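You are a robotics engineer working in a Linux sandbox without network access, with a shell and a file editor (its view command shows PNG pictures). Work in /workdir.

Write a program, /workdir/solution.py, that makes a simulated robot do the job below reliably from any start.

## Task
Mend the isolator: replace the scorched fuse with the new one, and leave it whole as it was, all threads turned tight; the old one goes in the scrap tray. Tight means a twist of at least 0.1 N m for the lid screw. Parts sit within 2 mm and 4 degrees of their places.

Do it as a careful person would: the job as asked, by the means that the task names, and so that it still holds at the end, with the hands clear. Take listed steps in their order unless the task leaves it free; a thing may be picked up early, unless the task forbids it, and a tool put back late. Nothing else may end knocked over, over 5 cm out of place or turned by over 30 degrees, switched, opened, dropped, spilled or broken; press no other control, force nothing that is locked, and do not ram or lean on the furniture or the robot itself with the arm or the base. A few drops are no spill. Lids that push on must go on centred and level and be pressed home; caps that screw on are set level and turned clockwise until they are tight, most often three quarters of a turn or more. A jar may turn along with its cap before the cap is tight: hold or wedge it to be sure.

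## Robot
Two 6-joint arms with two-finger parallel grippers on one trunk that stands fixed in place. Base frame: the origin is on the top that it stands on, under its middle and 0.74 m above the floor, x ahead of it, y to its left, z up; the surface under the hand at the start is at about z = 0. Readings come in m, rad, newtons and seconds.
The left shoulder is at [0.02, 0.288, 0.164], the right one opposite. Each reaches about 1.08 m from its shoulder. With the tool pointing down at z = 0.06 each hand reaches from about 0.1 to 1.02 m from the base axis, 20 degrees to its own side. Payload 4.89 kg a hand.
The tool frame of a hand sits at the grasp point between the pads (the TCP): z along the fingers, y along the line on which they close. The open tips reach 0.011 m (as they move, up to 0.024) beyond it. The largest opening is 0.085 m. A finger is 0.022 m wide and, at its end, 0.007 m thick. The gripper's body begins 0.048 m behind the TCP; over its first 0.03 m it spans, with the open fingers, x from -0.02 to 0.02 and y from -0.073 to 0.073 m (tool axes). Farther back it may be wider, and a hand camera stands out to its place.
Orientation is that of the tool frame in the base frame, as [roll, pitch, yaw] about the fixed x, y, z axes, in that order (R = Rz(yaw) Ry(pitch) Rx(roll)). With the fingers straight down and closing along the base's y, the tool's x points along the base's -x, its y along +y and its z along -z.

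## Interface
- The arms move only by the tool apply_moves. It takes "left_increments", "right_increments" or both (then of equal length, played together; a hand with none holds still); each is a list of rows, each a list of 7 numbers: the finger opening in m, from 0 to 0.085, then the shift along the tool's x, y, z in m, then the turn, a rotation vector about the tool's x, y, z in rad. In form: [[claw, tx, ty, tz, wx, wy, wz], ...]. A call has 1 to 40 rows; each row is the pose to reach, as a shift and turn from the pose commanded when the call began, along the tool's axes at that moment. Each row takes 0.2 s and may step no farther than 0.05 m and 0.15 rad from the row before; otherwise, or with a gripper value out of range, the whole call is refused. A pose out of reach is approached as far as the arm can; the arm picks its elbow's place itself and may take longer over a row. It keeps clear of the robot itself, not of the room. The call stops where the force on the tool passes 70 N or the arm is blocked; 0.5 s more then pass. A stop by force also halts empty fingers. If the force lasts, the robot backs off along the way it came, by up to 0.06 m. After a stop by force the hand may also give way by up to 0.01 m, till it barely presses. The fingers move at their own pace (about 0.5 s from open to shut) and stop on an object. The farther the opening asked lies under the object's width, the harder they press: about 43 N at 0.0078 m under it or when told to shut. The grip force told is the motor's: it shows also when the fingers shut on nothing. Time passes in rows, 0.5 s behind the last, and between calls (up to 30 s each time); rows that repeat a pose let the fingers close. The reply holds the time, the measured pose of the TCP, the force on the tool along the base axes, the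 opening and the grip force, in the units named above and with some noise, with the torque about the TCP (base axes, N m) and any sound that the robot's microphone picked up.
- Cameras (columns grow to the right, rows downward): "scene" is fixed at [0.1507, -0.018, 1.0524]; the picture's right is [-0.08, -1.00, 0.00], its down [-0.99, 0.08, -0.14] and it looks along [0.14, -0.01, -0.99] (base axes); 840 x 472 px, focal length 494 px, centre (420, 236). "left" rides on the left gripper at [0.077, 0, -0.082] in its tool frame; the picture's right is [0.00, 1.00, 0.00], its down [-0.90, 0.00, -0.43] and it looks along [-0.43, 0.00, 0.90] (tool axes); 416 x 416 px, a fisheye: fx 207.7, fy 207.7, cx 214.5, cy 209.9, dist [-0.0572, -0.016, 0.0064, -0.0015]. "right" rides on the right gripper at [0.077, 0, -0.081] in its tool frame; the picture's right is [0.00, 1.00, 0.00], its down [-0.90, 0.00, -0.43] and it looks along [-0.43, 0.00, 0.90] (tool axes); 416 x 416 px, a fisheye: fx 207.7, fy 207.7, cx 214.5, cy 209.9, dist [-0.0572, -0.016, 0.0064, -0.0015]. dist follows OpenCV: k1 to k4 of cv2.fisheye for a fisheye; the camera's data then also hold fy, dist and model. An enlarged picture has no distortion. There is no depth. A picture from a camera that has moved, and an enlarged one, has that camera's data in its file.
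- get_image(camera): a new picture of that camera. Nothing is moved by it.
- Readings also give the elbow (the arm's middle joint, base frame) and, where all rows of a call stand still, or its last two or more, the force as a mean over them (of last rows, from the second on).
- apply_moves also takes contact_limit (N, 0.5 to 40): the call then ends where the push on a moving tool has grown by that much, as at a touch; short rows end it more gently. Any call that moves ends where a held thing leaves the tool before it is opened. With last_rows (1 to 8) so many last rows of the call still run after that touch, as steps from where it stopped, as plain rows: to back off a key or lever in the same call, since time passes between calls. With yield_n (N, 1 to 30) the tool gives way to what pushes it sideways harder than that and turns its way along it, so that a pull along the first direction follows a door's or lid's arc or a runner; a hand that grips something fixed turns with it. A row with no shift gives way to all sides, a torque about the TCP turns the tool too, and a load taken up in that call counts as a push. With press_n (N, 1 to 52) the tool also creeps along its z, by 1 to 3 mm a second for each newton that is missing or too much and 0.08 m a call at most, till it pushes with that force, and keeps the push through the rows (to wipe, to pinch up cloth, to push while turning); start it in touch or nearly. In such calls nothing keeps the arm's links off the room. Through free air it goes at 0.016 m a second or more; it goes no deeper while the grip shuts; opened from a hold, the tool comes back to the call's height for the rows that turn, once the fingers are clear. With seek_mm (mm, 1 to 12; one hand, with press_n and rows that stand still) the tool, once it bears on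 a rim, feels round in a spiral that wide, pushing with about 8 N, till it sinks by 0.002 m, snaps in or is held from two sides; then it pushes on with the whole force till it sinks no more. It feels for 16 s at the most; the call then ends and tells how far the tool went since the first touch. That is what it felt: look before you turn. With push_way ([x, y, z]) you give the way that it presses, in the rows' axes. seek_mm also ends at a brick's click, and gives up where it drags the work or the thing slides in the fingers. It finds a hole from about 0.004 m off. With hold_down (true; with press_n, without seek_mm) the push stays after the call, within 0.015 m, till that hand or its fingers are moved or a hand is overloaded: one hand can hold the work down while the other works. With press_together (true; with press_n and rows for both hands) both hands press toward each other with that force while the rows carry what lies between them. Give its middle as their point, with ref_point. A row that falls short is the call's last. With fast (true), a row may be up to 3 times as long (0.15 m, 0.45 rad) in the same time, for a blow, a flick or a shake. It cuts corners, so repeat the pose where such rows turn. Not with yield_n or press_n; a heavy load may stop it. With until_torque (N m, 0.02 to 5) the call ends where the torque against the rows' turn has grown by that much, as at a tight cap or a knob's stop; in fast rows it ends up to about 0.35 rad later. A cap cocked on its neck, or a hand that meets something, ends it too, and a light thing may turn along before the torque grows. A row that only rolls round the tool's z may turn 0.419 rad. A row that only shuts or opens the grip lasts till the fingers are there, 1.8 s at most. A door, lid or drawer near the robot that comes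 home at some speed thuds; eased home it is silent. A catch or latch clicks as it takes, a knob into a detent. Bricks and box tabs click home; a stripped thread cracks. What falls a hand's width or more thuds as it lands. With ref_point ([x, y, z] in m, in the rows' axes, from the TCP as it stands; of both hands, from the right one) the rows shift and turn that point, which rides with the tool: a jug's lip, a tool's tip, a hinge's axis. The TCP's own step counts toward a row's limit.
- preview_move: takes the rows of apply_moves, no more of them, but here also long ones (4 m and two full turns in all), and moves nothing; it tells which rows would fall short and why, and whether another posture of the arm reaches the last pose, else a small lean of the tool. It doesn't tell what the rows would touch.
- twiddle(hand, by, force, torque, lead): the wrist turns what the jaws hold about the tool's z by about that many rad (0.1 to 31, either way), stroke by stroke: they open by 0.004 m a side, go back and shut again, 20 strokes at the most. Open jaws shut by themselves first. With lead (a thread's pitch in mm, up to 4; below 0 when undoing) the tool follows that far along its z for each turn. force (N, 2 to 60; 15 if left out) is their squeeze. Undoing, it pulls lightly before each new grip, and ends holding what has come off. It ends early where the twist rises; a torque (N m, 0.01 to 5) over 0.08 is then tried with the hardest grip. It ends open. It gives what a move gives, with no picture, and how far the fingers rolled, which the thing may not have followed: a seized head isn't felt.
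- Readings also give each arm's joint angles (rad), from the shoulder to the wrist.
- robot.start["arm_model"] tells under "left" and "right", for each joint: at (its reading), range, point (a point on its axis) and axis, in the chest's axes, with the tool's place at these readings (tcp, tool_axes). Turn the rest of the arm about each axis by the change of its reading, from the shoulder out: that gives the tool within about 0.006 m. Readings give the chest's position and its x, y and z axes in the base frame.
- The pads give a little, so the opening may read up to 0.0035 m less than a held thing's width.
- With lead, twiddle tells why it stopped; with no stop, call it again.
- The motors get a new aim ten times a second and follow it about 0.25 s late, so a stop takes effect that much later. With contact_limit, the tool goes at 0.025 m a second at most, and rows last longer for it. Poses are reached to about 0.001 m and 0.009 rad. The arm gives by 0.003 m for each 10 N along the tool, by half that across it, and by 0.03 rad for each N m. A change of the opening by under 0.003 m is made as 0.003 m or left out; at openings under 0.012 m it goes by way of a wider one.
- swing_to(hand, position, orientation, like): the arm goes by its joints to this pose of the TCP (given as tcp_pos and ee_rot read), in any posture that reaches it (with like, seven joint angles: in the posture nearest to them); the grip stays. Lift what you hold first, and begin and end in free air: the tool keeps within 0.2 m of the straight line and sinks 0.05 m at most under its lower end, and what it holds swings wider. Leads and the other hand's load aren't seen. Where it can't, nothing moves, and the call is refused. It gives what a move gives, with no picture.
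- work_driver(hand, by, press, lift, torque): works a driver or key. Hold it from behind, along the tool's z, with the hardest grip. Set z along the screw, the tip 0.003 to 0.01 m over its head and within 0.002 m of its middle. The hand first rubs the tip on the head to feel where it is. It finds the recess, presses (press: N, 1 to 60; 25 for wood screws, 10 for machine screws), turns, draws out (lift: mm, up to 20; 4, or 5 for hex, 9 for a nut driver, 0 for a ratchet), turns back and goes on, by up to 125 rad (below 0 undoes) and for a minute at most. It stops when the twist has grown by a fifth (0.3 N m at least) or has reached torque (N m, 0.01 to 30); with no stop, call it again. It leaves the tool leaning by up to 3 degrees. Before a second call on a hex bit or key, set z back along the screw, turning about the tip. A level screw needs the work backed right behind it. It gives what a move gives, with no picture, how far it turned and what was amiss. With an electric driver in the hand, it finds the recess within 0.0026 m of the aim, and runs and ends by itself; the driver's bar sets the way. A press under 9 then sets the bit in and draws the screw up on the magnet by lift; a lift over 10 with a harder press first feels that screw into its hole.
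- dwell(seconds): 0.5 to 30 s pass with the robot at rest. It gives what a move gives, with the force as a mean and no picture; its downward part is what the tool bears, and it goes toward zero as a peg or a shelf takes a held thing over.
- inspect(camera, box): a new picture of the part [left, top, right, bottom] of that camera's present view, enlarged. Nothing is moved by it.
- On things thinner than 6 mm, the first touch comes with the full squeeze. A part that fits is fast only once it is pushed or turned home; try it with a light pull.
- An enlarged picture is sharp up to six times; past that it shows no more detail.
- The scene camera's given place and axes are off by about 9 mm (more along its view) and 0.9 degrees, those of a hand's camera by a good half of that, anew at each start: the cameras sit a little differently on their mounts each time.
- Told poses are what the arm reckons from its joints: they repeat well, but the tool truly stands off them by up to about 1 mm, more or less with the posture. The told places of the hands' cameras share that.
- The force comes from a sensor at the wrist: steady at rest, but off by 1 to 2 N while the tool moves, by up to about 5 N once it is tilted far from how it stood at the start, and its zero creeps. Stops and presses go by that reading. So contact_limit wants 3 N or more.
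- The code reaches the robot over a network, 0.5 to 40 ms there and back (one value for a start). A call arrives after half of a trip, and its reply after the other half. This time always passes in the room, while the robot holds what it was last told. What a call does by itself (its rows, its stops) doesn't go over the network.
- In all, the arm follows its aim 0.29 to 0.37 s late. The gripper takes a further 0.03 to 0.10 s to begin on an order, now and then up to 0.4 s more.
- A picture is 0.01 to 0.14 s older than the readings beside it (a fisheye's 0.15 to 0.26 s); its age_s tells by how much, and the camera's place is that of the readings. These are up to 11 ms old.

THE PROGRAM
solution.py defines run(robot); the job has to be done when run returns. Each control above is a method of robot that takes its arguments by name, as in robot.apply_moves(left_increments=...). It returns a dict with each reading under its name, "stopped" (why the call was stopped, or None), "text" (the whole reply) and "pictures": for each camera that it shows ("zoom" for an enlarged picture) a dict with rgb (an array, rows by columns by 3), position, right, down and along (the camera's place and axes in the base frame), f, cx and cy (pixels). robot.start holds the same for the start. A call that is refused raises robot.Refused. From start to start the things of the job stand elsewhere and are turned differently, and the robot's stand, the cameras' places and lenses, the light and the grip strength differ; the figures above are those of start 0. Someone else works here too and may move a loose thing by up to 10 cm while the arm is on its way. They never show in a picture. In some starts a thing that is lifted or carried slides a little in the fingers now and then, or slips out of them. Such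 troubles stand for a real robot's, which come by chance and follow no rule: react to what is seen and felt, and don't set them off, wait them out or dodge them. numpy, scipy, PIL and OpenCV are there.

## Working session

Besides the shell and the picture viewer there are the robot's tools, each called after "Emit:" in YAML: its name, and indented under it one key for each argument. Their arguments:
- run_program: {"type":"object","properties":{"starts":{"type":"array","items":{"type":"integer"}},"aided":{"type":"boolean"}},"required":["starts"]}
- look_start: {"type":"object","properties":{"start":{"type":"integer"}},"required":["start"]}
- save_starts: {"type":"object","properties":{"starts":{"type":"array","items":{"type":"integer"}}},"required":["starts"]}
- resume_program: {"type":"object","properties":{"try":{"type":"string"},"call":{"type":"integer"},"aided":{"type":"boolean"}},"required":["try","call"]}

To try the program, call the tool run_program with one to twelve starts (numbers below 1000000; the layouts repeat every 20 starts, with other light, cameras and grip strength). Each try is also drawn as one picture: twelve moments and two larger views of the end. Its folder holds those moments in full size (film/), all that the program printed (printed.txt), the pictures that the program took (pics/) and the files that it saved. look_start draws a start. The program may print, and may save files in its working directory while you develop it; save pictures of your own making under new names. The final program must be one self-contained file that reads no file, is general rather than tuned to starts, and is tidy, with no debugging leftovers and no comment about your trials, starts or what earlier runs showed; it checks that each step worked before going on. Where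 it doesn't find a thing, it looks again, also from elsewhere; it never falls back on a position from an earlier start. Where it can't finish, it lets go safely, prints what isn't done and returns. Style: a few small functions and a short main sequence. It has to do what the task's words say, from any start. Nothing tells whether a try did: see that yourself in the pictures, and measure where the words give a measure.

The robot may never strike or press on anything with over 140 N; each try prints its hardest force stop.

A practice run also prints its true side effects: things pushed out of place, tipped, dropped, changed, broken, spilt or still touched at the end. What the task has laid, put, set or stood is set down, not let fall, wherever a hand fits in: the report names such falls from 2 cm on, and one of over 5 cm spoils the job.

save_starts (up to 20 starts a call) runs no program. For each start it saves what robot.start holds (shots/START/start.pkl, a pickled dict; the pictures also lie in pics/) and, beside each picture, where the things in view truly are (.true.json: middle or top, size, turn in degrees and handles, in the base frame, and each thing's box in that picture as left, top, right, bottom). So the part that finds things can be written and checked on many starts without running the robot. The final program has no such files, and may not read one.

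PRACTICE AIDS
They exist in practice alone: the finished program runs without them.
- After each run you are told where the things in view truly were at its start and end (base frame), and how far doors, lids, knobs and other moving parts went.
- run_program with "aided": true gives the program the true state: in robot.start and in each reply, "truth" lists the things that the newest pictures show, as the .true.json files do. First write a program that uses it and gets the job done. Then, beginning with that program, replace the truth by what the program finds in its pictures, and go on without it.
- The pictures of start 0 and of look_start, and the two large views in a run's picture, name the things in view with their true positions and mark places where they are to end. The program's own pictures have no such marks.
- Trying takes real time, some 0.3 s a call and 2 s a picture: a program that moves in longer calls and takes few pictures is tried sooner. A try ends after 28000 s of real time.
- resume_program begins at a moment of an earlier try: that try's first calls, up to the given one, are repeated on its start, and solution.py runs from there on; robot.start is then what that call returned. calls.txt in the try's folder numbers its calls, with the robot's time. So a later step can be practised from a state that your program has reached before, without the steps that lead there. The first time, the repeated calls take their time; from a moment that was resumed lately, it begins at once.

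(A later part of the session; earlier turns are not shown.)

```bash
cd /workdir/dev; cat src/e_bench.py src/f_handle.py
```

```text
# ---------------------------------------------------------------- the bench and the ways across it

HIGH = 0.37
LEAFLET_LEAN = (0.4, 0, 0)
REST = {'right': down(0.37, -0.3, HIGH), 'left': down(0.38, 0.47, HIGH)}


class Bench:
    """The two hands and what is known of the things before them."""

    def __init__(self, robot):
        self.right, self.left = Hand(robot, 'right'), Hand(robot, 'left')
        self.where, self.fitted, self.fallen = {}, {PLUG, LID, GUARD, OLD_FUSE}, None
        self.free = self.from_tall = np.ones(GRID.shape[:2], np.float32)

    def on_map(self, image, points, outside=0.):
        return sample(image, (points[..., 1::-1] - GRID[0, 0, 1::-1]) / 0.005, outside)

    def survey(self):
        """Look over the whole mat; notes its free part and where the tall leaflet stands."""
        pictures = []
        for y in sorted((-0.45, -0.15, 0.15), reverse=bool(self.right.pose[1, 3] > -0.15)):
            self.travel(self.right, down(0.37, y, HIGH))
            pictures.append(self.right.wide())
        taken = np.uint8(np.max([picture.likeness('green', GRID, 0) for picture in pictures], axis=0) < 0.5)
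        large = cv2.morphologyEx(taken, cv2.MORPH_OPEN, np.ones((35, 35), np.uint8))
        tall = cv2.dilate(large, np.ones((9, 9), np.uint8)) * taken * (GRID[..., 0] > 0.37)
        self.free, self.from_tall = (0.005 * cv2.distanceTransform(np.uint8(1 - m), cv2.DIST_L2, 5) for m in (taken, tall))
        return pictures

    def clearance(self, hand, pose, ignore=(), moving=False):
        """The least distance of an arm from all else; on the move, its fingers and load count too."""
        shape = arm_shape(hand.side, pose)
        if shape is None:
            return -1.
        tool = np.vstack([GRIPPER, hand.extras()])
        tool = np.c_[carry(pose, tool[:, :3]), tool[:, 3]]
        balls = np.vstack([tool if moving else tool[:len(GRIPPER)], shape.balls])
        centres, radii = balls[:, :3], balls[:, 3]
        from_leaflet = self.on_map(self.from_tall, centres - np.outer(centres[:, 2], LEAFLET_LEAN), 1.)
        gaps = [centres[:, 2], box_distance(centres, *POST), np.maximum(from_leaflet, centres[:, 2] - 0.27)]
        gaps += [box_distance(centres, place @ at(*part.middle), part.half)
                 for part, place in self.where.items() if part not in ignore and part is not hand.load]
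        other = self.left if hand is self.right else self.right
        others = np.vstack([np.c_[carry(other.pose, GRIPPER[:, :3]), GRIPPER[:, 3]], arm_shape(other.side, other.pose).balls])
        return min((np.min(gaps, axis=0) - radii).min(), between(balls, others), between(tool, shape.balls[:5]) - 0.025, shape.leeway)

    def ways(self, hand, goal):
        """Lists of rows to the goal: up to some level, across and down."""
        for level in (0, 0.12, 0.17, 0.23, 0.3, HIGH, 0.45):
            over = [raised(pose, max(0, level - pose[2, 3])) for pose in (hand.pose, goal)]
            if all(arm_shape(hand.side, pose) for pose in over) and not 0 < level <= min(hand.pose[2, 3], goal[2, 3]):
                for bulge in (None, 0, 0.06, 0.15):
                    yield line(hand.pose, over[0]) + sweep(hand.side, *over, bulge) + line(over[1], goal)

    def travel(self, hand, goal):
        """Go by the shortest way that leaves room."""
        best = np.inf, -1, []
        for rows in sorted(self.ways(hand, goal), key=len):
            if len(rows) < best[0]:
                rooms = np.array([self.clearance(hand, pose, moving=True) for pose in rows])
                best = min(best, (len(rows) + (np.maximum(0.025 - rooms, 0) ** 2).sum() / 0.004 ** 2, rooms.min(), rows), key=lambda way: way[0])
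        _, room, rows = best
        if room < 0.005: print('!! tight', round(room, 3), goal[:3, 3]) #DEV
        if room < -0.02 or not hand.play(rows + [goal]):
            raise Failed('the way is blocked')
        if norm(hand.pose[:3, 3] - goal[:3, 3]) > 0.003:
            print('!! short', (hand.pose - goal)[:3, 3] * 1e3) #DEV
            hand.slide(goal, rest=2, contact_limit=10)
        if norm(hand.pose[:3, 3] - goal[:3, 3]) > 0.005:
            raise Failed('the arm does not get there')

    def choose(self, hand, options, ignore=()):
        """Of options (cost, the tool poses it needs, value), the value of the best one with room for the arm."""
        rooms = np.array([min(self.clearance(hand, pose, ignore) for pose in poses) for _, poses, _ in options])
        best = np.argmax(40 * np.minimum(rooms, 0.03) - 5 * (rooms < 0) - [cost for cost, _, _ in options])
        if rooms[best] < 0.01: print('!! choose', rooms[best].round(3), options[best][1][0][:3, 3]) #DEV
        if rooms[best] < -0.008:
            raise Failed('there is no room for the arm')
        return options[best][2]


def between(balls, others):
    return (norm(balls[:, None, :3] - others[:, :3], axis=2) - balls[:, 3:] - others[:, 3]).min()


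# ---------------------------------------------------------------- finding things

def note(bench, part, pose):
    """Record where a part rests; what is fitted in it goes along."""
    if part is LID and LID in bench.fitted:
        part, pose = BOX, pose @ inv(LID.home)
    if part is DOCK:
        part, bench.where[DRIVER] = BLOCK, pose @ DRIVER.home
    bench.where[part] = pose
    if part is BOX:
        bench.where.update({inner: pose @ inner.home for inner in bench.fitted})


def landmark(bench, part):
    """What to look at to locate a part, and where that was seen last."""
    if part is BOX or part in bench.fitted:
        part = LID if LID in bench.fitted else BOX
    return part, bench.where.get(part)


def unmasked(hand, picture):
    """The picture without what the hand holds."""
    for _, points in hand.load.patches if hand.load else ():
        picture.cover(carry(hand.held, 1.1 * points - 0.1 * points.mean(axis=0)))
    return picture


def sight(bench, part):
    """Measure a resting part from where the right hand is; False if it is not about where it was."""
    hand, (mark, guess) = bench.right, landmark(bench, part)
    picture = unmasked(hand, hand.zoom(carry(guess, mark.bounds(0.012))))
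    if mark is NEW_FUSE and (inv(guess) @ picture.told)[0, 3] > 0:
        guess = guess @ at(yaw=np.pi)
    LOG[-1].update(kind='sight', part=mark.name, guess=guess, load=hand.load and hand.load.name, held=hand.held) #DEV
    pose = locate(picture, mark, guess, 0.012, tilt=0.02 if mark is DRIVER else 1e-5)
    print('   sight', mark.name, (pose - guess)[:2, 3] * 1e3, np.round([np.degrees(wrap(heading(pose) - heading(guess))), search(picture, mark, pose[None])[0], agreement(picture, mark.patches, pose)], 2)) #DEV
    if search(picture, mark, pose[None])[0] < 0.25 or agreement(picture, mark.patches, pose) < 0.45:
        return False
    note(bench, mark, pose)
    return True


def spot(bench, part, pictures):
    """Search whole pictures for a part; False if none shows it."""
    mark, last = landmark(bench, part)
    if mark in (DRIVER, BLOCK) and bench.right.load is not DRIVER:
        mark = DOCK
    height = LID.home[2, 3] if mark in bench.fitted else 0
    pose, score = detect([unmasked(bench.right, picture) for picture in pictures], mark, height)
    print('   spot', mark.name, None if pose is None else (pose[:3, 3], np.degrees(heading(pose))), score) #DEV
    if score < 0.55:
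        return False
    if mark.period < 2 * np.pi and np.cos(heading(pose) - (-np.pi / 2 if last is None else heading(last))) < 0:
        pose = pose @ at(yaw=np.pi)
    note(bench, mark, pose)
    return True


def seek(bench, part, pictures=None):
    """Look for a part in the pictures or round the hand, then over the whole mat."""
    if not spot(bench, part, pictures or [bench.right.wide()]) and not spot(bench, part, bench.survey()):
        raise Failed(f'the {part.name} is not to be seen')


def visit(bench, part, view):
    """Bring the right hand to the pose that view() gives for the part's place, and measure the part from there."""
    for _ in range(5):
        place = bench.where[part]
        bench.travel(bench.right, view(place))
        if not sight(bench, part):
            seek(bench, part)
        elif apart(place, bench.where[part]) < 0.008:
            return bench.where[part]
    raise Failed(f'the {part.name} is not to be made out')


def views_round(bench, part, span):
    """Pictures from three sides of the place where a part was last."""
    hand, (x, y), pictures = bench.right, bench.where[part][:2, 3], []
    hand.claw, z = 0.085, 0.14 + 0.75 * span
    for roll in (1.7, 0, -1.7):
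        yaw = np.arctan2(y + 0.42, x - 0.06) + roll - 0.3
        poses = [down(x, y, z + extra, yaw + turn) for extra in (0, 0.05, 0.1, 0.18) for turn in (0, 0.4, -0.4, 0.8, -0.8)]
        bench.travel(hand, bench.choose(hand, [(3 * pose[2, 3], [pose], pose) for pose in poses]))
        pictures.append(hand.zoom(post(norm(part.half) + span, (0.02, 0.05), x, y)))
        LOG[-1].update(kind='fallen', part=part.name, last=bench.where[part], span=span) #DEV
    return pictures


def find_fallen(bench, part):
    """Look for a part that has left the fingers: close by, then farther round, then all over the mat."""
    near = True
    for _ in range(5):
        last, span = bench.where[part], 0.04 if near else 0.12
        pose, score = locate_fallen(views_round(bench, part, span), part, last, span)
        print('   fallen', part.name, span, round(score, 2), pose[:3, 3], np.degrees([heading(pose), np.arccos(pose[2, 2])])); tshow(part.name.split()[-1]) #DEV
        if score > 0.4:
            bench.where[part] = pose
            if near and apart(pose, last) < 0.035:
                return pose
        elif not near:
            seek(bench, part)
        near = score > 0.4 or not near
    raise Failed(f'the fallen {part.name} is not to be made out')


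def measure_camera(bench):
    """Find how the right camera sits on its mount, from four sides of the lid."""
    hand = bench.right
    for _ in range(3):
        pictures = bench.survey()
        for part in (LID, DRIVER):
            seek(bench, part, pictures)
        lid, views = bench.where[LID], []
        for roll, z, side, ahead in ((2.4, 0.19, 0, 0.02), (0.8, 0.3, 0.12, 0), (-0.8, 0.3, -0.12, 0), (-2.4, 0.19, 0, 0.02)):
            yaw = arm_shape(1, down(*lid[:2, 3], z)).swing + roll
            poses = [at(*lid[:2, 3], z + extra, yaw) @ down(ahead, side * sign, 0) for extra in (0, 0.06, 0.12) for sign in (1, -1)]
            bench.travel(hand, bench.choose(hand, [(3 * pose[2, 3], [pose], pose) for pose in poses]))
            views.append(hand.zoom(carry(lid, LID.ring)))
        mount, lid, error = calibrate(views, LID, lid)
        print('   cal', np.degrees(rotvec(mount)), mount[:3, 3] * 1e3, error) #DEV
        if error < 0.6:
            hand.mount = mount
            return note(bench, LID, lid)
    raise Failed('the camera could not be measured in')


def get_ready(bench):
    for hand in (bench.left, bench.right):
        hand.slide(raised(hand.pose, HIGH - hand.pose[2, 3]))
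    bench.travel(bench.left, REST['left'])
    measure_camera(bench)
    pictures = bench.survey()
    for part in (DRIVER, TRAY, NEW_FUSE):
        seek(bench, part, pictures)


# ---------------------------------------------------------------- taking and placing

def strain(pose):
    """How far from an easy posture a pose of the right hand is."""
    shape = arm_shape(1, pose)
    return 0.1 * abs(shape.roll if shape else np.pi) + 2 * (1 + pose[2, 2])


def plain(part, grip):
    """Whether a part that is held so can go into its place."""
    return part is DRIVER or abs(grip[:3, 0] @ part.grips[0][:3, 0]) > 0.97


def best_grip(bench, part, place, grips=None):
    """The grip that leaves the arm room here and in the isolator, with the camera away from the left hand."""
    places = [place, raised(place, 0.08)] + ([bench.where[BOX] @ part.home] if part in (LID, GUARD, PLUG) and not grips else [])
    options = []
    for grip in grips or part.grips:
        cost = strain(place @ grip) + 0.7 * (not plain(part, grip)) + 0.3 * (place @ grip)[1, 0] * (part is OLD_FUSE)
        if plain(part, grip) or part not in bench.fitted:
            options.append((cost, [place @ grip @ at(z=-0.11)] + [each @ grip for each in places], grip))
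    return bench.choose(bench.right, options, [part])


def best_place(bench, places, ignore=()):
    """Of places for the load, the one that suits the arm best."""
    tool = inv(bench.right.hold)
    return bench.choose(bench.right, [(strain(place @ tool), [place @ tool], place) for place in places], ignore)


def pinch(bench, part, grip):
    """Go in along the fingers and close them on a part; False if they meet something or do not find it."""
    hand, goal = bench.right, bench.where[part] @ grip
    hand.claw = part.opening(grip)
    hand.settle(goal @ at(z=-0.035 - 0.025 * (part is DRIVER)))
    if not hand.slide(goal, step=0.005, rest=1, contact_limit=6):
        hand.slide(hand.pose @ at(z=-0.0015))
    x, _, z = (inv(hand.pose) @ goal)[:3, 3]
    if z < 0.006:
        hand.jaws(0)
        st(hand, 'grasp') #DEV
        if abs(hand.gap - part.width(grip)) < 0.003:
            hand.load, hand.hold = part, at(x, 0, z) @ inv(grip)
            return True
        hand.jaws(part.opening(grip))
    print('!! pinch', part.name, round(z, 4), hand.gap) #DEV
    hand.slide(hand.pose @ at(z=-0.06))
    return False


def grasp(bench, part):
    """Find a part and close the right hand on it."""
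    hand = bench.right
    for _ in range(4):
        hand.claw = part.opening(part.grips[0])
        place = visit(bench, part, lambda place: place @ best_grip(bench, part, place) @ at(z=-0.11))
        grip = best_grip(bench, part, place)
        if norm(rotvec(inv(hand.pose) @ place @ grip)) < 0.5 and pinch(bench, part, grip):
            return hand.note_look()
    raise Failed(f'the {part.name} could not be gripped')


def release(bench):
    """Let go of the load where it rests, and rise."""
    hand = bench.right
    part, hand.load = hand.load, None
    hand.jaws(part.opening(inv(hand.hold)))
    hand.slide(hand.pose @ at(z=-0.07), step=0.02)


def hold_down(bench):
    """Press the isolator on the bench with the left hand's fingertips."""
    hand, box = bench.left, bench.where[BOX]
    spots = [at(-0.028, 0, 0.072)] if LID in bench.fitted else [at(yaw=end) @ at(-0.094, 0, 0.052) for end in (0, np.pi)]
    poses = [(abs(yaw), box @ place @ down(0, 0, 0.003, yaw, -0.6) @ at(z=-0.024)) for place in spots for yaw in np.arange(-3, 4) * 0.4]
    goal = bench.choose(hand, [(0.3 * cost, [pose, raised(pose, 0.02) @ at(z=-0.1)], pose) for cost, pose in poses], [BOX, *bench.fitted])
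    hand.jaws(0)
    bench.travel(hand, raised(goal, 0.02) @ at(z=-0.1))
    hand.slide(raised(goal, 0.02))
    hand.slide(raised(goal, -0.012), step=0.004, contact_limit=5)
    st(hand, 'hold touch'); print('   ', (hand.pose - goal)[:3, 3] * 1e3) #DEV
    if not hand.stopped or hand.pose[2, 3] > goal[2, 3] + 0.008:
        raise Failed('the isolator could not be held down')
    hand.press(45, hold_down=True)


def withdraw_left(bench):
    hand = bench.left
    hand.slide(raised(hand.pose, 0.03), step=0.01)
    hand.slide(hand.pose @ at(z=-0.1))
    bench.travel(hand, REST['left'])


def lift(bench):
    """Raise the load; the isolator is held down against one that sits tight in it, and one that stays is let go."""
    hand, part = bench.right, bench.right.load
    start, clear = hand.pose, raised(hand.pose, 0.018)
    free = hand.slide(clear, step=0.002, contact_limit=7)
    if not free and part is not LID:
        hold_down(bench)
        free = hand.slide(clear, step=0.002)
        withdraw_left(bench)
    if not free:
        hand.slide(start, step=0.003, contact_limit=10)
        release(bench)
        raise Failed(f'the {part.name} does not come out')
    bench.fitted.discard(part)
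    bench.fallen = None
    hand.slide(raised(clear, 0.065 if part is DRIVER else 0.035), step=0.02)


def take(bench, part):
    grasp(bench, part)
    lift(bench)


def lower(bench, place, lead=0.01):
    """Bring the load down at a place until it touches; gives how far above the place that is."""
    hand = bench.right
    bench.travel(hand, raised(place, lead + 0.05) @ inv(hand.hold))
    hand.gauge()
    if hand.slide(raised(place, lead + 0.008) @ inv(hand.hold), step=0.005, contact_limit=5):
        hand.settle(raised(place, lead + 0.004) @ inv(hand.hold), hand.hold[:3, 3])
        print('   settled', (hand.held - place)[:3, 3] * 1e3) #DEV
        hand.slide(raised(place, -0.008) @ inv(hand.hold), step=0.003, contact_limit=4)
    print('   touched', (hand.held - place)[:3, 3] * 1e3, hand.force) #DEV
    return hand.held[2, 3] - place[2, 3]


def free_place(bench):
    """A bare place on the mat for the load, near the isolator."""
    hand, part = bench.right, bench.right.load
    free = bench.free
    for other, place in bench.where.items():
        if other is not part:
            ground = GRID.reshape(-1, 3) + UP * place[2, 3]
            free = np.minimum(free, box_distance(ground, place, other.half + UP).reshape(free.shape))
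    footprint = np.array([(x, y, 0) for x in np.linspace(-1, 1, 13) for y in np.linspace(-1, 1, 7)]) * part.half
    grips = [inv(hand.hold)] + part.grips[:not plain(part, inv(hand.hold))]
    options = []
    for turn in (0, 0.6, -0.6, 1.6, -1.6, 3.1):
        poses = spread(GRID[36:136:4, 12:228:4].reshape(-1, 3), [at(yaw=heading(hand.pose) - heading(grips[0]) + turn)])
        room = bench.on_map(np.float32(free), placed(poses, footprint)).min(axis=1)
        cost = 2 * norm(poses[:, :2, 3] - bench.where[BOX][:2, 3], axis=1) - 15 * np.minimum(room, 0.045) + 0.1 * abs(turn)
        options += [(cost[k], [poses[k] @ grip @ at(z=-back) for grip in grips for back in (0, 0.11)], poses[k])
                    for k in np.argsort(cost)[:240:3] if room[k] > 0.02]
    if not options:
        raise Failed(f'there is no free place for the {part.name}')
    return bench.choose(hand, options)


def park(bench):
    """Set the load down on the mat."""
    hand = bench.right
    for _ in range(3):
        place = free_place(bench)
        if lower(bench, place) < 0.01:
            bench.where[hand.load] = place
            return release(bench)
        hand.slide(raised(hand.pose, 0.04))
        bench.free[norm(GRID - place[:3, 3], axis=2) < 0.06] = 0
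    raise Failed(f'the {hand.load.name} could not be set down')


def seat(bench):
    """Press the load home in the isolator; if it does not go home, lift it out again."""
    hand, part = bench.right, bench.right.load
    place, hand.heard = bench.where[BOX] @ part.home, ''
    if part is NEW_FUSE:
        place = best_place(bench, [place, place @ at(yaw=np.pi)], [BOX])
    height = lower(bench, place, part.lead)
    if -0.005 < height < part.lead + 0.002:
        height = hand.press(8) - place[2, 3]
        print('   pressed', (hand.held - place)[:3, 3] * 1e3, hand.force) #DEV
    if (-0.005 if part.snaps else 0.0012) < height < part.lead - 0.003:
        height = hand.press(50 if part.snaps else 15, rows=10) - place[2, 3]
        print('   pushed', (hand.held - place)[:3, 3] * 1e3, hand.force) #DEV
    if -0.006 < height < 0.002 and ('snap' in hand.heard or not part.snaps):
        bench.fitted.add(part)
        note(bench, BOX, bench.where[BOX])
        return True
    bench.where[part], bench.fallen = hand.held, part
    lift(bench)
    return False
```

```bash
cd /workdir/dev; cat src/g_driver.py src/h_job.py; cat t_common.py t_res.py t5.py t_drop.py t8.py
```

```text
# ---------------------------------------------------------------- the screwdriver

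def set_way(bench, inward):
    """Push the driver's bar over with a left finger: its green end in to drive in, its red end to drive out."""
    right, left = bench.right, bench.left
    facing = np.sign(right.hold[1, 1])
    shown = at(0.3, -0.1, 0.135, facing * np.pi / 2)
    bench.travel(right, shown @ inv(right.hold))
    right.gauge()
    right.slide(shown @ inv(right.hold))
    astride = down(0.3, -0.1, 0.232, -np.pi / 2, -1.0) @ at(z=-0.005)
    left.claw, left.heard = 0.085, ''
    bench.travel(left, astride @ at(z=-0.15))
    if left.slide(astride, contact_limit=5):
        left.slide(at(x=facing * (0.023 if inward else -0.023)) @ astride, step=0.002, rest=1, contact_limit=9)
        st(left, 'bar') #DEV
        left.slide(astride)
    left.slide(astride @ at(z=-0.15))
    bench.travel(left, REST['left'])


def find_tip(bench, part, point):
    """Feel and see where the bit's tip is, at a point on top of a part, and measure the part from the same place."""
    hand = bench.right

    def upright(pose):
        if part is BLOCK:
            return pose @ at(*point)
        return best_place(bench, [at(*carry(pose, point), yaw) for yaw in np.arange(12) * np.pi / 6])
    place = upright(visit(bench, part, lambda pose: raised(upright(pose), 0.03) @ inv(hand.hold)))
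    hand.gauge()
    hand.slide(raised(place, 0.01) @ inv(hand.hold))
    if hand.slide(raised(place, -0.01) @ inv(hand.hold), step=0.003, contact_limit=3.5):
        raise Failed(f'the bit does not meet the {part.name}')
    print('   tip touch', (hand.held - place)[:3, 3] * 1e3) #DEV
    hand.hold = hand.hold @ at(z=place[2, 3] - hand.held[2, 3])
    hand.slide(raised(hand.pose, 0.006), rest=1)
    picture = hand.zoom(carry(hand.held, post(0.015, (0, 0.02))))
    picture.cover(carry(hand.held, post(0.006, (0.045, 0.1))))
    LOG[-1].update(kind='tip', guess=hand.held) #DEV
    seen = fit(picture, BIT, lambda n: hand.held @ at(z=0.19) @ spin(*n, 0) @ at(z=-0.19), np.array([0.02, 0.02]), 0.004)
    print('   tip', (seen - hand.held)[:3, 3] * 1e3, round(agreement(picture, BIT, seen), 2)) #DEV
    hand.hold = inv(hand.pose) @ seen
    sight(bench, part)


def run_screw(hand, screw, inward):
    """Press the bit on a screw, which runs the motor; True once the screw is tight, or free."""
    hand.slide(raised(hand.pose, 0.007))
    hand.slide(raised(screw, 0.012) @ inv(hand.hold), rest=1)
    hand.slide(screw @ inv(hand.hold), step=0.003, contact_limit=3.5)
    heights, done, hand.heard = [hand.held[2, 3] - screw[2, 3]], False, ''
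    print('   touch', (hand.held - screw)[:3, 3] * 1e3) #DEV
    while not done and len(heights) < 14:
        engaged = heights[-1] < 0.0068 if inward else min(heights) < 0.0032
        if not engaged and len(heights) > 5:
            break
        search_round = (0, 0), (0, 0), (1, 0), (-1, 0), (0, 1), (0, -1)
        miss = (screw - hand.held)[:2, 3] + 0.0012 * np.array(search_round[len(heights)]) if not engaged else (0, 0)
        hand.press(10, at(*miss) @ hand.pose, rows=3)
        heights.append(hand.held[2, 3] - screw[2, 3])
        print('   run', (hand.held - screw)[:3, 3] * 1e3, hand.force, hand.moment) #DEV
        if inward:
            done = heights[-1] < 0.0025 and 'click' in hand.heard
        else:
            done = len(heights) > 3 and min(0.0043, min(heights) + 0.002) < heights[-1] < heights[-3] + 0.0003
    hand.slide(raised(hand.pose, 0.025), step=0.005)
    return done


def stow_driver(bench):
    hand = bench.right
    for _ in range(3):
        find_tip(bench, BLOCK, (-0.02, 0, 0.07))
        block = bench.where[BLOCK]
        hand.settle(raised(block, 0.076) @ inv(hand.hold), hand.hold[:3, 3], 0.0005)
        hand.slide(raised(block, 0.007) @ inv(hand.hold), step=0.005, contact_limit=8)
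        print('   stow', (hand.held - block)[:3, 3] * 1e3, hand.force) #DEV
        if hand.held[2, 3] < 0.011:
            bench.where[DRIVER] = block @ DRIVER.home
            return release(bench)
        hand.slide(raised(block, 0.1) @ inv(hand.hold), step=0.01)
    raise Failed('the screwdriver does not go into its block')


def work_screws(bench, inward):
    """Tighten or undo both lid screws; undone, they stay in the lid's holes."""
    take(bench, DRIVER)
    set_way(bench, inward)
    for end in (1, -1):
        for attempt in range(4):
            find_tip(bench, BOX, (end * 0.075, 0, 0.056))
            if run_screw(bench.right, at(*carry(bench.where[BOX], (end * 0.088, 0, 0.056)), heading(bench.right.held)), inward):
                break
            if attempt == 1:
                set_way(bench, inward)
        else:
            raise Failed('a lid screw does not turn')
    stow_driver(bench)


# ---------------------------------------------------------------- mishaps

def scrapped(bench):
    x, y, z = carry(inv(bench.where[TRAY]) @ bench.where[OLD_FUSE], OLD_FUSE.middle)
    return abs(x) < 0.055 and abs(y) < 0.04 and z < 0.022


def free_hands(bench):
    """Put away what is still held, note what has fallen, and bring the left hand clear."""
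    hand = bench.right
    hand.dwell(1)
    if hand.slipped:
        bench.fallen, bench.where[hand.load] = hand.load, hand.held
        bench.fitted.discard(hand.load)
    if hand.load and hand.load in (bench.fallen, *bench.fitted):
        release(bench)
    if apart(bench.left.pose, REST['left']) > 0.02:
        withdraw_left(bench)
    if hand.load is DRIVER:
        stow_driver(bench)
    elif hand.load:
        park(bench)


def retrieve(bench, part):
    """Pick up a part that has fallen, however it lies, and set it down on the mat."""
    if part is DRIVER:
        return seek(bench, DRIVER)
    grips = part.grips
    for _ in range(4):
        place = find_fallen(bench, part)
        if part is OLD_FUSE and scrapped(bench):
            return
        grip = best_grip(bench, part, place, grips)
        bench.travel(bench.right, place @ grip @ at(z=-0.11))
        if pinch(bench, part, grip):
            lift(bench)
            return park(bench)
        grips = [other for other in part.grips if part.width(other) != part.width(grip)] or grips
    raise Failed(f'the fallen {part.name} could not be picked up')


def recover(bench):
    free_hands(bench)
    if bench.fallen:
        retrieve(bench, bench.fallen)
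        bench.fallen = None


def stand_clear(bench):
    """Bring the right hand to rest; a load that could not be put away is set down where it is."""
    hand = bench.right
    if hand.load:
        hand.slide(raised(hand.pose, -hand.held[2, 3] - 0.01), step=0.005, contact_limit=5)
        release(bench)
    bench.travel(hand, REST['right'])


def succeeds(bench, action, *arguments):
    try:
        action(bench, *arguments)
    except Exception as mishap:
        print(f'Mishap: {mishap}')
        print('!! mishap', SPY.n, round(SPY.t), mishap); traceback.print_exc(file=sys.stdout) #DEV
        return False
    return True


def perform(bench, *step):
    """Do a step; after a mishap, put things in order and try again. False if it can't be done."""
    return succeeds(bench, *step) or any(succeeds(bench, recover) and succeeds(bench, *step) for _ in range(4))


# ---------------------------------------------------------------- the job

def remove(bench, part):
    if part in bench.fitted:
        take(bench, part)
        park(bench)


def open_lid(bench):
    if LID in bench.fitted:
        work_screws(bench, inward=False)
        remove(bench, LID)


def scrap_old_fuse(bench):
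    def inside(tray):
        return best_place(bench, [tray @ at(0, 0, 0.004, yaw) for yaw in np.arange(4) * np.pi / 2], [TRAY])
    if not scrapped(bench):
        take(bench, OLD_FUSE)
        place = inside(visit(bench, TRAY, lambda tray: raised(inside(tray), 0.13) @ inv(bench.right.hold)))
        if lower(bench, place) > 0.012:
            raise Failed('the scorched fuse does not reach the bottom of the tray')
        bench.where[OLD_FUSE] = place
        release(bench)


def install(bench, part):
    """Put a part in its place in the isolator; one that had to be taken at a slant is laid down and taken again."""
    for _ in range(3):
        visit(bench, BOX, lambda box: raised(box @ best_grip(bench, LID, box), 0.14))
        take(bench, part)
        if plain(part, inv(bench.right.hold)) and (seat(bench) or seat(bench)):
            return release(bench)
        park(bench)
    raise Failed(f'the {part.name} does not go home')


STEPS = (('find the things', get_ready),
         ('pull the plug', remove, PLUG),
         ('undo the screws and take the lid off', open_lid),
         ('take the guard off', remove, GUARD),
         ('put the scorched fuse in the scrap tray', scrap_old_fuse),
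         ('press the new fuse in', install, NEW_FUSE),
         ('put the guard back', install, GUARD),
         ('put the lid back', install, LID),
         ('tighten the lid screws', work_screws, True),
         ('press the plug home', install, PLUG))


def run(robot):
    bench = Bench(robot)
    for index, (name, *step) in enumerate(STEPS):
        print('==', name, SPY.n, round(SPY.t)); tag(name) #DEV
        if not perform(bench, *step):
            print('Not done:', '; '.join(name for name, *_ in STEPS[index:]))
            break
    else:
        print('The isolator is mended.')
    succeeds(bench, free_hands)
    succeeds(bench, stand_clear)


import pickle, sys, traceback
np.set_printoptions(precision=4, suppress=True, linewidth=200)
LOG=[]; TRUTH={}; TAG=['']
class Spy:
    def __init__(s,robot): s.r=robot; s.start=robot.start; s.Refused=robot.Refused; s.note(robot.start); s.t=0; s.n=0
    def note(s,r):
        if r.get('truth'):
            for n in {t['name'] for t in r['truth']}: TRUTH[n]=[t for t in r['truth'] if t['name']==n]
            s.last=r['truth']
    def __getattr__(s,n):
        f=getattr(s.r,n)
        def g(**k):
            r=f(**k); s.n+=1; s.t=r.get('time',s.t)
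            if n in('get_image','inspect'): s.note(r)
            extra=[l for l in r['text'].split('\n') if not l.startswith(('left_','right_','chest','time','left joints allow','right joints allow','hardest press','stops so far'))]
            if 'leant' in r['text'] or 'passed its limit' in r['text']: print('!! HIT',s.n,TAG[0])
            if n not in('get_image','inspect','preview_move') and extra: print(f'   [{s.n} t{s.t:.0f}]',' | '.join(e.replace('the force on the tool changed by as much as was asked','CONTACT').split('; the commanded pose')[0][:300] for e in extra))
            return r
        return g
_init=Picture.__init__
def _pinit(s,data,hand_pose,gap,mount):
    _init(s,data,hand_pose,gap,mount)
    LOG.append(dict(tag=TAG[0],pic=dict(data,rgb=cv2.imencode('.png',data['rgb'])[1].tobytes()),pose=hand_pose.copy(),gap=gap,mount=mount.copy(),truth=getattr(SPY,'last',None)))
Picture.__init__=_pinit
def tag(t): TAG[0]=t
def tpose(n,z=0,k=0): t=TRUTH[n][k]; return at(*t['centre'][:2],z,np.radians(t['yaw']))
def tshow(*names):
    print('      T',[(t['name'][:12],t.get('centre'),t.get('yaw'),t.get('tilt'),t.get('now')) for t in SPY.last if any(n in t['name'] for n in names)])
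def st(h,t=''): print(f'{t:12s} [{SPY.n} t{SPY.t:.0f}] {h.name[0]} p{h.pose[:3,3]} F{h.force} M{h.moment} gap {h.gap}')
_run=run
def run(robot):
    global SPY
    SPY=Spy(robot)
    import contextlib, io
    out=io.StringIO()
    with contextlib.redirect_stdout(out):
        try: main(SPY)
        except Exception: traceback.print_exc(file=sys.stdout)
    open('out.txt','w').write(out.getvalue()); pickle.dump(LOG,open('log.pkl','wb'))
    L=out.getvalue().split('\n'); print([l for l in L if l.startswith('==')][-1:], [l[3:60] for l in L if l.startswith('!!')][:5], L[-2][:200])
def resumed(robot,claw=0.):
    robot.start=dict(robot.start); robot.start['pictures']={n:robot.get_image(camera=n)['pictures'][n] for n in('left','right')}
    b=Bench(robot); b.right.claw=claw; return b
def ortho_(m): 
    m=np.array(m,float); m[:3,:3]=Rotation.from_matrix(m[:3,:3]).as_matrix(); return m
def main(robot): _run(robot); print("== end",SPY.n,round(SPY.t))

KEYS={0: (0.5444, 0.1347), 1: (0.6394, 0.104), 2: (0.4746, -0.0019), 3: (0.5963, 0.2045), 4: (0.5532, -0.0941), 5: (0.5753, 0.1888), 6: (0.384, -0.0595), 7: (0.5547, 0.0843), 8: (0.3886, -0.0029), 9: (0.5505, 0.1091), 10: (0.6389, 0.1019), 11: (0.5482, 0.1179), 12: (0.5304, 0.1819), 13: (0.6141, 0.0709), 14: (0.5487, 0.1123), 15: (0.5446, 0.1341), 16: (0.5538, 0.0878), 17: (0.5475, 0.1221), 18: (0.5904, 0.1902), 19: (0.559, 0.0469)}
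def which(robot): return min(KEYS,key=lambda s:norm(np.array(KEYS[s])-robot.start['left_tcp_pos'][:2]))
def callers():
    f=sys._getframe(1); out=[]
    while f: out.append(f.f_code.co_name); f=f.f_back
    return out
DROPS=[]; RNG=np.random.default_rng()
_play=Hand.play
def _dplay(s,poses,**o):
    """DROPS: (step, part name, window, height of the foot at which it is let go)"""
    if s.load and DROPS and DROPS[0][0] in TAG[0] and DROPS[0][1]==s.load.name:
        _,_,win,h=DROPS[0]; names=callers(); zs=[(p@s.hold)[2,3] for p in [s.pose]+poses]
        k=None
        if win=='lift' and 'lift' in names and zs[-1]>h>zs[0]-0.02 and zs[-1]>zs[0]: k=raised(s.pose,h-zs[0])
        if win=='lower' and ('lower' in names or 'find_tip' in names) and 'travel' not in names and zs[-1]<h: k=raised(s.pose,h-zs[0])
        if win=='carry' and 'travel' in names: k=poses[min(h,len(poses)-1)]; _play(s,poses[:h])
        if k is not None:
            DROPS.pop(0); _play(s,[k,k]); part=s.load; s.load=None; s.claw=min(0.085,s.gap+0.012); d=RNG.choice([-1,1])*RNG.uniform(0.004,0.012); w=RNG.uniform(-0.06,0.06)
            _play(s,[k@spin(0,w*j,0,(d*j,0,0)) for j in (1,2)]+[k@spin(0,w*2,0,(d*2,0,-0.015))]); s.load=part; s.claw=0
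            print('!! DROP',part.name,win,h,round(d,4)); _play(s,[s.pose]*3)
    return _play(s,poses,**o)
Hand.play=_dplay

KEYS={0: (0.5444, 0.1347), 1: (0.6394, 0.104), 2: (0.4746, -0.0019), 3: (0.5963, 0.2045), 4: (0.5532, -0.0941), 5: (0.5753, 0.1888), 6: (0.384, -0.0595), 7: (0.5547, 0.0843), 8: (0.3886, -0.0029), 9: (0.5505, 0.1091), 10: (0.6389, 0.1019), 11: (0.5482, 0.1179), 12: (0.5304, 0.1819), 13: (0.6141, 0.0709), 14: (0.5487, 0.1123), 15: (0.5446, 0.1341), 16: (0.5538, 0.0878), 17: (0.5475, 0.1221), 18: (0.5904, 0.1902), 19: (0.559, 0.0469)}
def which(robot): return min(KEYS,key=lambda s:norm(np.array(KEYS[s])-robot.start['left_tcp_pos'][:2]))
def callers():
    f=sys._getframe(1); out=[]
    while f: out.append(f.f_code.co_name); f=f.f_back
    return out
DROPS=[]; RNG=np.random.default_rng()
_play=Hand.play
def _dplay(s,poses,**o):
    """DROPS: (step, part name, window, height of the foot at which it is let go)"""
    if s.load and DROPS and DROPS[0][0] in TAG[0] and DROPS[0][1]==s.load.name:
        _,_,win,h=DROPS[0]; names=callers(); zs=[(p@s.hold)[2,3] for p in [s.pose]+poses]
        k=None
        if win=='lift' and 'lift' in names and zs[-1]>h>zs[0]-0.02 and zs[-1]>zs[0]: k=raised(s.pose,h-zs[0])
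        if win=='lower' and ('lower' in names or 'find_tip' in names) and 'travel' not in names and zs[-1]<h: k=raised(s.pose,h-zs[0])
        if win=='carry' and 'travel' in names: k=poses[min(h,len(poses)-1)]; _play(s,poses[:h])
        if k is not None:
            DROPS.pop(0); _play(s,[k,k]); part=s.load; s.load=None; s.claw=min(0.085,s.gap+0.012); d=RNG.choice([-1,1])*RNG.uniform(0.004,0.012); w=RNG.uniform(-0.06,0.06)
            _play(s,[k@spin(0,w*j,0,(d*j,0,0)) for j in (1,2)]+[k@spin(0,w*2,0,(d*2,0,-0.015))]); s.load=part; s.claw=0
            print('!! DROP',part.name,win,h,round(d,4)); _play(s,[s.pose]*3)
    return _play(s,poses,**o)
Hand.play=_dplay

PLAN={1:[('pull','plug','lift',0.075)],4:[('pull','plug','carry',2)],5:[('undo','lid','lift',0.09)],6:[('guard off','guard','lift',0.075)],
 11:[('scrap','scorched fuse','lift',0.065)],12:[('new fuse','new fuse','lower',0.065)],14:[('guard back','guard','lower',0.075)],17:[('lid back','lid','lower',0.085)],
 18:[('plug home','plug','lower',0.085)],19:[('scrap','scorched fuse','carry',3)],2:[('plug home','plug','lift',0.05)],3:[('undo','screwdriver','lift',0.055)]}
def main(robot):
    DROPS.extend(PLAN.get(which(robot),[])); _run(robot); print("== end",SPY.n,round(SPY.t))
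```

```bash
cd /workdir/dev; cat dry.py dryall.sh pr.sh f2.py v2.py; ls ..; ls ../runs 2>/dev/null | tail -30
```

```text
import sys,time
ARGS=sys.argv[1:]
__name__='x'; exec(open('plan.py').read()); exec(open('plan2.py').read().split('for s in')[0].split('\n',1)[1])
def caller(n=6): 
    f=sys._getframe(1); out=[]
    while f: out.append(f.f_code.co_name); f=f.f_back
    return out
WORST=[]; CUR={}
def fplay(self,poses,**o):
    names=caller(); b=CUR['b']
    poses=[pose for pair in zip([self.pose]+poses,poses) for pose in line(*pair,0.047)]; CUR['rows']+=len(poses)
    ign=() if 'travel' in names else [CUR.get('part'),*( [BOX,*b.fitted] if self is b.left or self.load or CUR.get('part') in b.fitted else [])]+([BLOCK] if self.load is DRIVER or CUR.get('part') is DRIVER else [])+([TRAY] if self.load is OLD_FUSE else [])
    if 'set_way' not in names or 'travel' in names:
      for p in poses:
        c=b.clearance(self,p,ign,moving='travel' in names)
        if c<0.004: WORST.append((round(c*1e3),CUR['step'],[n for n in names if n not in('fplay','slide','caller')][0],why(b,self,p,list(ign)+[self.load])+str(p[:3,3].round(2))))
    self.pose=poses[-1]; self.stopped=None; self.gap=self.load.width(inv(self.hold)) if self.load else self.claw
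    if 'grasp' in names and self.claw==0: self.gap=CUR['part'].width(inv(b.where[CUR['part']])@self.pose)
    up=[n for n in names if n not in('fplay','slide','caller')][0]
    if 'contact_limit' in o:
        if up=='hold_down': self.pose=raised(self.pose,0.012); self.stopped='x'
        if up=='find_tip': self.pose=raised(self.pose,0.01); self.stopped='x'
        if up=='lift' and CUR['part'] in(PLUG,OLD_FUSE) and CUR['part'] in b.fitted: self.pose=raised(self.pose,-0.018); self.stopped='x'
        if up=='lower' and o['contact_limit']==4: self.pose=raised(self.pose,0.008); self.stopped='x'
    if 'press_n' in o or up=='set_way': self.heard+=' snap click'
    return not self.stopped
Hand.play=fplay; Hand.gauge=lambda s:None; Hand.wide=lambda s:None; Hand.zoom=lambda s,p:type('P',(),dict(cover=lambda *a:0))()
Hand.note_look=lambda s:None; sight=lambda b,p:True; run_screw=lambda *a:True; fit=lambda pic,pa,place,slack,reach=0:place(0*slack)
_grasp=grasp
def grasp(b,part):
    CUR['part']=part; r=_grasp(b,part)
    if part is DRIVER: CUR["dg"]=CUR.get("dg",())[-3:]+(np.sign(b.right.hold[1,1]),round(np.arccos(-b.right.hold[2,2]),2),round(b.clearance(b.right,b.right.pose,[DRIVER]),3))
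    return r
def job(s,seed=None):
    b,T=layout(s); CUR.update(b=b,rows=0); WORST.clear(); b.right.pose=down(0.37,-0.45,HIGH)
    G=GRID.reshape(-1,3); free=np.min([box_distance(G,tpose(T[n]),np.r_[np.array(T[n]['size'][:2])/2,1]) for n in T if n in('leaflet','fuse rest','screw stand','return tags','blue bin')]+[norm(G[:,:2]-c,axis=1)-0.08 for c in([0.06,-0.42],[0.06,0.42],[0.02,0])]+[T['leaflet']['centre'][0]+0.1-G[:,0],G[:,1]+0.66],axis=0)
    b.free=np.float32(free.reshape(GRID.shape[:2]).clip(0)); note_=''
    if seed is not None:
        rng=np.random.default_rng(seed*100+s); part=[NEW_FUSE,NEW_FUSE,TRAY,BLOCK,BOX][seed%5]
        for _ in range(200):
            a=rng.random()*6.3; d=0.04+0.06*rng.random(); pl=at(d*np.cos(a),d*np.sin(a))@b.where[part]
            pts=carry(pl,np.array([(x,y,0) for x in np.linspace(-1,1,7) for y in np.linspace(-1,1,5)])*part.half)
            if b.on_map(b.free,pts).min()>0.02 and min(box_distance(pts,b.where[o],o.half+UP).min() for o in(NEW_FUSE,TRAY,BLOCK,BOX) if o is not part)>0.025:
                note(b,DOCK if part is BLOCK else part,pl); note_=f'{part.name} {pl[:2,3]}'; break
    res='ok'; t=time.time()
    try:
        for name,step,*a in STEPS[1:]: CUR['step']=name[:18]; step(b,*a)
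        b.travel(b.right,REST['right'])
    except Failed as e:
        res=f'FAIL {CUR["step"]}: {e}'; tb=e.__traceback__; fs=[]
        while tb: fs.append(tb.tb_frame); tb=tb.tb_next
        res+=str([f.f_code.co_name for f in fs[2:]]); v=fs[-1].f_locals
        if fs[-1].f_code.co_name=='travel' and v['rows']:
            h=v['hand']; cs=[b.clearance(h,p,moving=True) for p in v['rows']]; k=int(np.argmin(cs)); res+=f" {h.name} {h.pose[:3,3]} {v['goal'][:3,3]} {k}/{len(cs)} {cs[k]:.3f} {why(b,h,v['rows'][k],[h.load])}"

    w={}
    for c,*k in sorted(WORST,reverse=True): w[tuple(k[:2])]=(c,k[2])
    print(s,note_,res,CUR.get('dg'),CUR['rows'],f'{time.time()-t:.0f}s',sorted([(v[0],k[0],k[1],v[1]) for k,v in w.items()])[:3],flush=True)
if ARGS:
  for seed in ([None] if len(ARGS)<2 else eval(ARGS[1])):
    for s in eval(ARGS[0]): job(s,seed)
python3 dry.py 'range(0,20,2)' "$1" > /tmp/d0 2>&1 & python3 dry.py 'range(1,20,2)' "$1" > /tmp/d1 2>&1; wait; cat /tmp/d0 /tmp/d1 | grep -v 'ok.*\[\]$' | cut -c1-300;  cat /tmp/d0 /tmp/d1 | wc -l
#!/bin/bash
f=/workdir/runs/$1/out.txt; [ -f $f ] || f=/workdir/runs/$1/printed.txt
sed -e 's/np.float64//g' -e 's/; the commanded pose now.*//' -e 's/stopped in row [0-9]* //' $f | grep -v 'hand): CONTACT$' | grep -v '^Traceback\|^  File\|^    [a-z~^]\|^  *[~^]\|^<run_path>\|^Mishap' | cut -c1-${2:-150}
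exec(open('util.py').read())
import time
ims=[]
for r in sys.argv[1:]:
    L=load(r); E=[e for e in L if e.get('kind')=='fallen']
    for k in range(0,len(E),3):
        G=E[k:k+3]; part=PARTS[G[0]['part']]; P=[PIC(e,e['mount']) for e in G]; t=time.time()
        if part is DRIVER: continue
        pose,score=locate_fallen(P,part,G[0]['last'],G[0].get('span',0.04))
        T=[t for t in G[-1]['truth'] if t['name'].split()[-1]==part.name.split()[-1] and (part.name[:3] in t['name'] or 'fuse' not in part.name)]
        off=UP*0.013 if part is LID else part.middle
        print(r,part.name,round(score,2),(carry(pose,off)-T[0]['centre'])*1e3 if T else '',round(np.degrees(heading(pose)),1),'tilt',round(np.degrees(np.arccos(pose[2,2])),1),T and (T[0]['yaw'],T[0]['tilt'],T[0]['centre'][2]),f'{time.time()-t:.1f}s')
        ims.append(label(wire(P[1],part.patches,pose,300),r[4:]))
show(ims,5)
exec(open('util.py').read())
import sys
L=load(sys.argv[1]); last={}
for i,e in enumerate(L):
    for t in e.get('truth') or []:
        if any(k in t['name'] for k in ('screw ','bar','shaft','lid screw')) and 'stand' not in t['name']: continue
        c=np.r_[t['centre'],t.get('yaw',0)/2000] if 'centre' in t else None
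        if c is None: continue
        if t['name'] in last and np.abs(c-last[t['name']]).max()>0.0025 and (len(sys.argv)<3 or any(k in t['name'] for k in sys.argv[2].split(','))): print(i,e['tag'][:20],'|',t['name'],last[t['name']][:3],'->',c[:3],t.get('yaw'),t.get('tilt'),'hand',e['pose'][:3,3])
        last[t['name']]=c
__pycache__
dev
pics
runs
shots
solution.py
start0
032_start0
032_start1
032_start10
032_start11
032_start2
032_start3
032_start4
032_start5
032_start6
032_start7
032_start8
032_start9
033_start7
034_start7
035_start7
036_start7
037_start1
037_start11
037_start12
037_start14
037_start17
037_start18
037_start19
037_start2
037_start3
037_start4
037_start5
037_start6
038_start17
039_start1
```

```bash
cd /workdir/dev; for s in 1 5 17; do echo "#### $s"; ./pr.sh 037_start$s 170 | grep -n '!!\|^==\|fallen\|Not done' | tail -22; done
```

```text
#### 1
16:!! mishap 48 92 something slipped out of the fingers
17:!! tight 0.001 [ 0.158  -0.1338  0.17  ]
18:   fallen plug 0.04 0.95 [ 0.1636 -0.1443  0.0321] [-148.7855    1.3044]
24:== undo the screws and take the lid off 77 145
65:== take the guard off 169 291
72:== put the scorched fuse in the scrap tray 187 318
83:== press the new fuse in 221 376
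84:!! choose 0.01 [ 0.2127 -0.1157  0.145 ]
93:!! HIT 244 press the new fuse in
96:== put the guard back 246 414
97:!! choose 0.01 [ 0.2129 -0.1158  0.145 ]
106:== put the lid back 270 448
115:== tighten the lid screws 294 483
118:!! pinch screwdriver 0.008 0.0706
170:!! mishap 400 622 the screwdriver does not go into its block
194:!! mishap 443 658 the screwdriver does not go into its block
217:!! mishap 486 696 the screwdriver does not go into its block
239:!! mishap 528 732 the screwdriver does not go into its block
262:!! mishap 569 767 the screwdriver does not go into its block
263:Not done: tighten the lid screws; press the plug home
285:!! mishap 612 806 the screwdriver does not go into its block
288:== end 618 817
#### 5
1:== find the things 0 0
8:== pull the plug 24 45
18:== undo the screws and take the lid off 54 95
58:!! DROP lid lift 0.09 -0.0081
59:!! mishap 142 226 something slipped out of the fingers
60:   fallen lid 0.04 0.73 [ 0.3578 -0.0923  0.0464] [-56.1175   1.0136]
63:!! mishap 163 264 the lid does not come out
64:   fallen lid 0.04 0.74 [ 0.358  -0.0926  0.0463] [-55.9789   0.5966]
67:!! mishap 182 299 the lid does not come out
68:   fallen lid 0.04 0.74 [ 0.3578 -0.0925  0.0458] [-55.6766   0.9526]
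71:!! mishap 201 334 the lid does not come out
72:   fallen lid 0.04 0.74 [ 0.3574 -0.0926  0.046 ] [-55.8644   0.4128]
75:!! mishap 220 369 the lid does not come out
76:Not done: undo the screws and take the lid off; take the guard off; put the scorched fuse in the scrap tray; press the new fuse in; put the guard back; put the lid back; 
77:== end 222 374
#### 17
8:== pull the plug 24 46
18:== undo the screws and take the lid off 56 102
60:== take the guard off 149 249
67:== put the scorched fuse in the scrap tray 167 278
71:!! HIT 182 put the scorched fuse in the scrap tray
80:== press the new fuse in 201 336
81:!! choose 0.01 [ 0.1847 -0.0714  0.145 ]
114:== put the guard back 291 476
117:!! pinch guard 0.0078 0.0581
127:== put the lid back 323 521
133:!! DROP lid lower 0.085 -0.0112
134:!! mishap 341 546 something slipped out of the fingers
135:   fallen lid 0.04 0.73 [ 0.182  -0.0805  0.0463] [-101.6202    0.9961]
138:!! mishap 362 587 the lid does not come out
139:   fallen lid 0.04 0.75 [ 0.1819 -0.0814  0.0451] [-101.4174    0.728 ]
142:!! mishap 380 624 the lid does not come out
143:   fallen lid 0.04 0.75 [ 0.1823 -0.0806  0.0455] [-101.3469    0.4731]
146:!! mishap 399 662 the lid does not come out
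147:   fallen lid 0.04 0.75 [ 0.1815 -0.0807  0.0465] [-102.2533    0.792 ]
150:!! mishap 418 699 the lid does not come out
151:Not done: put the lid back; tighten the lid screws; press the plug home
152:== end 420 704
```

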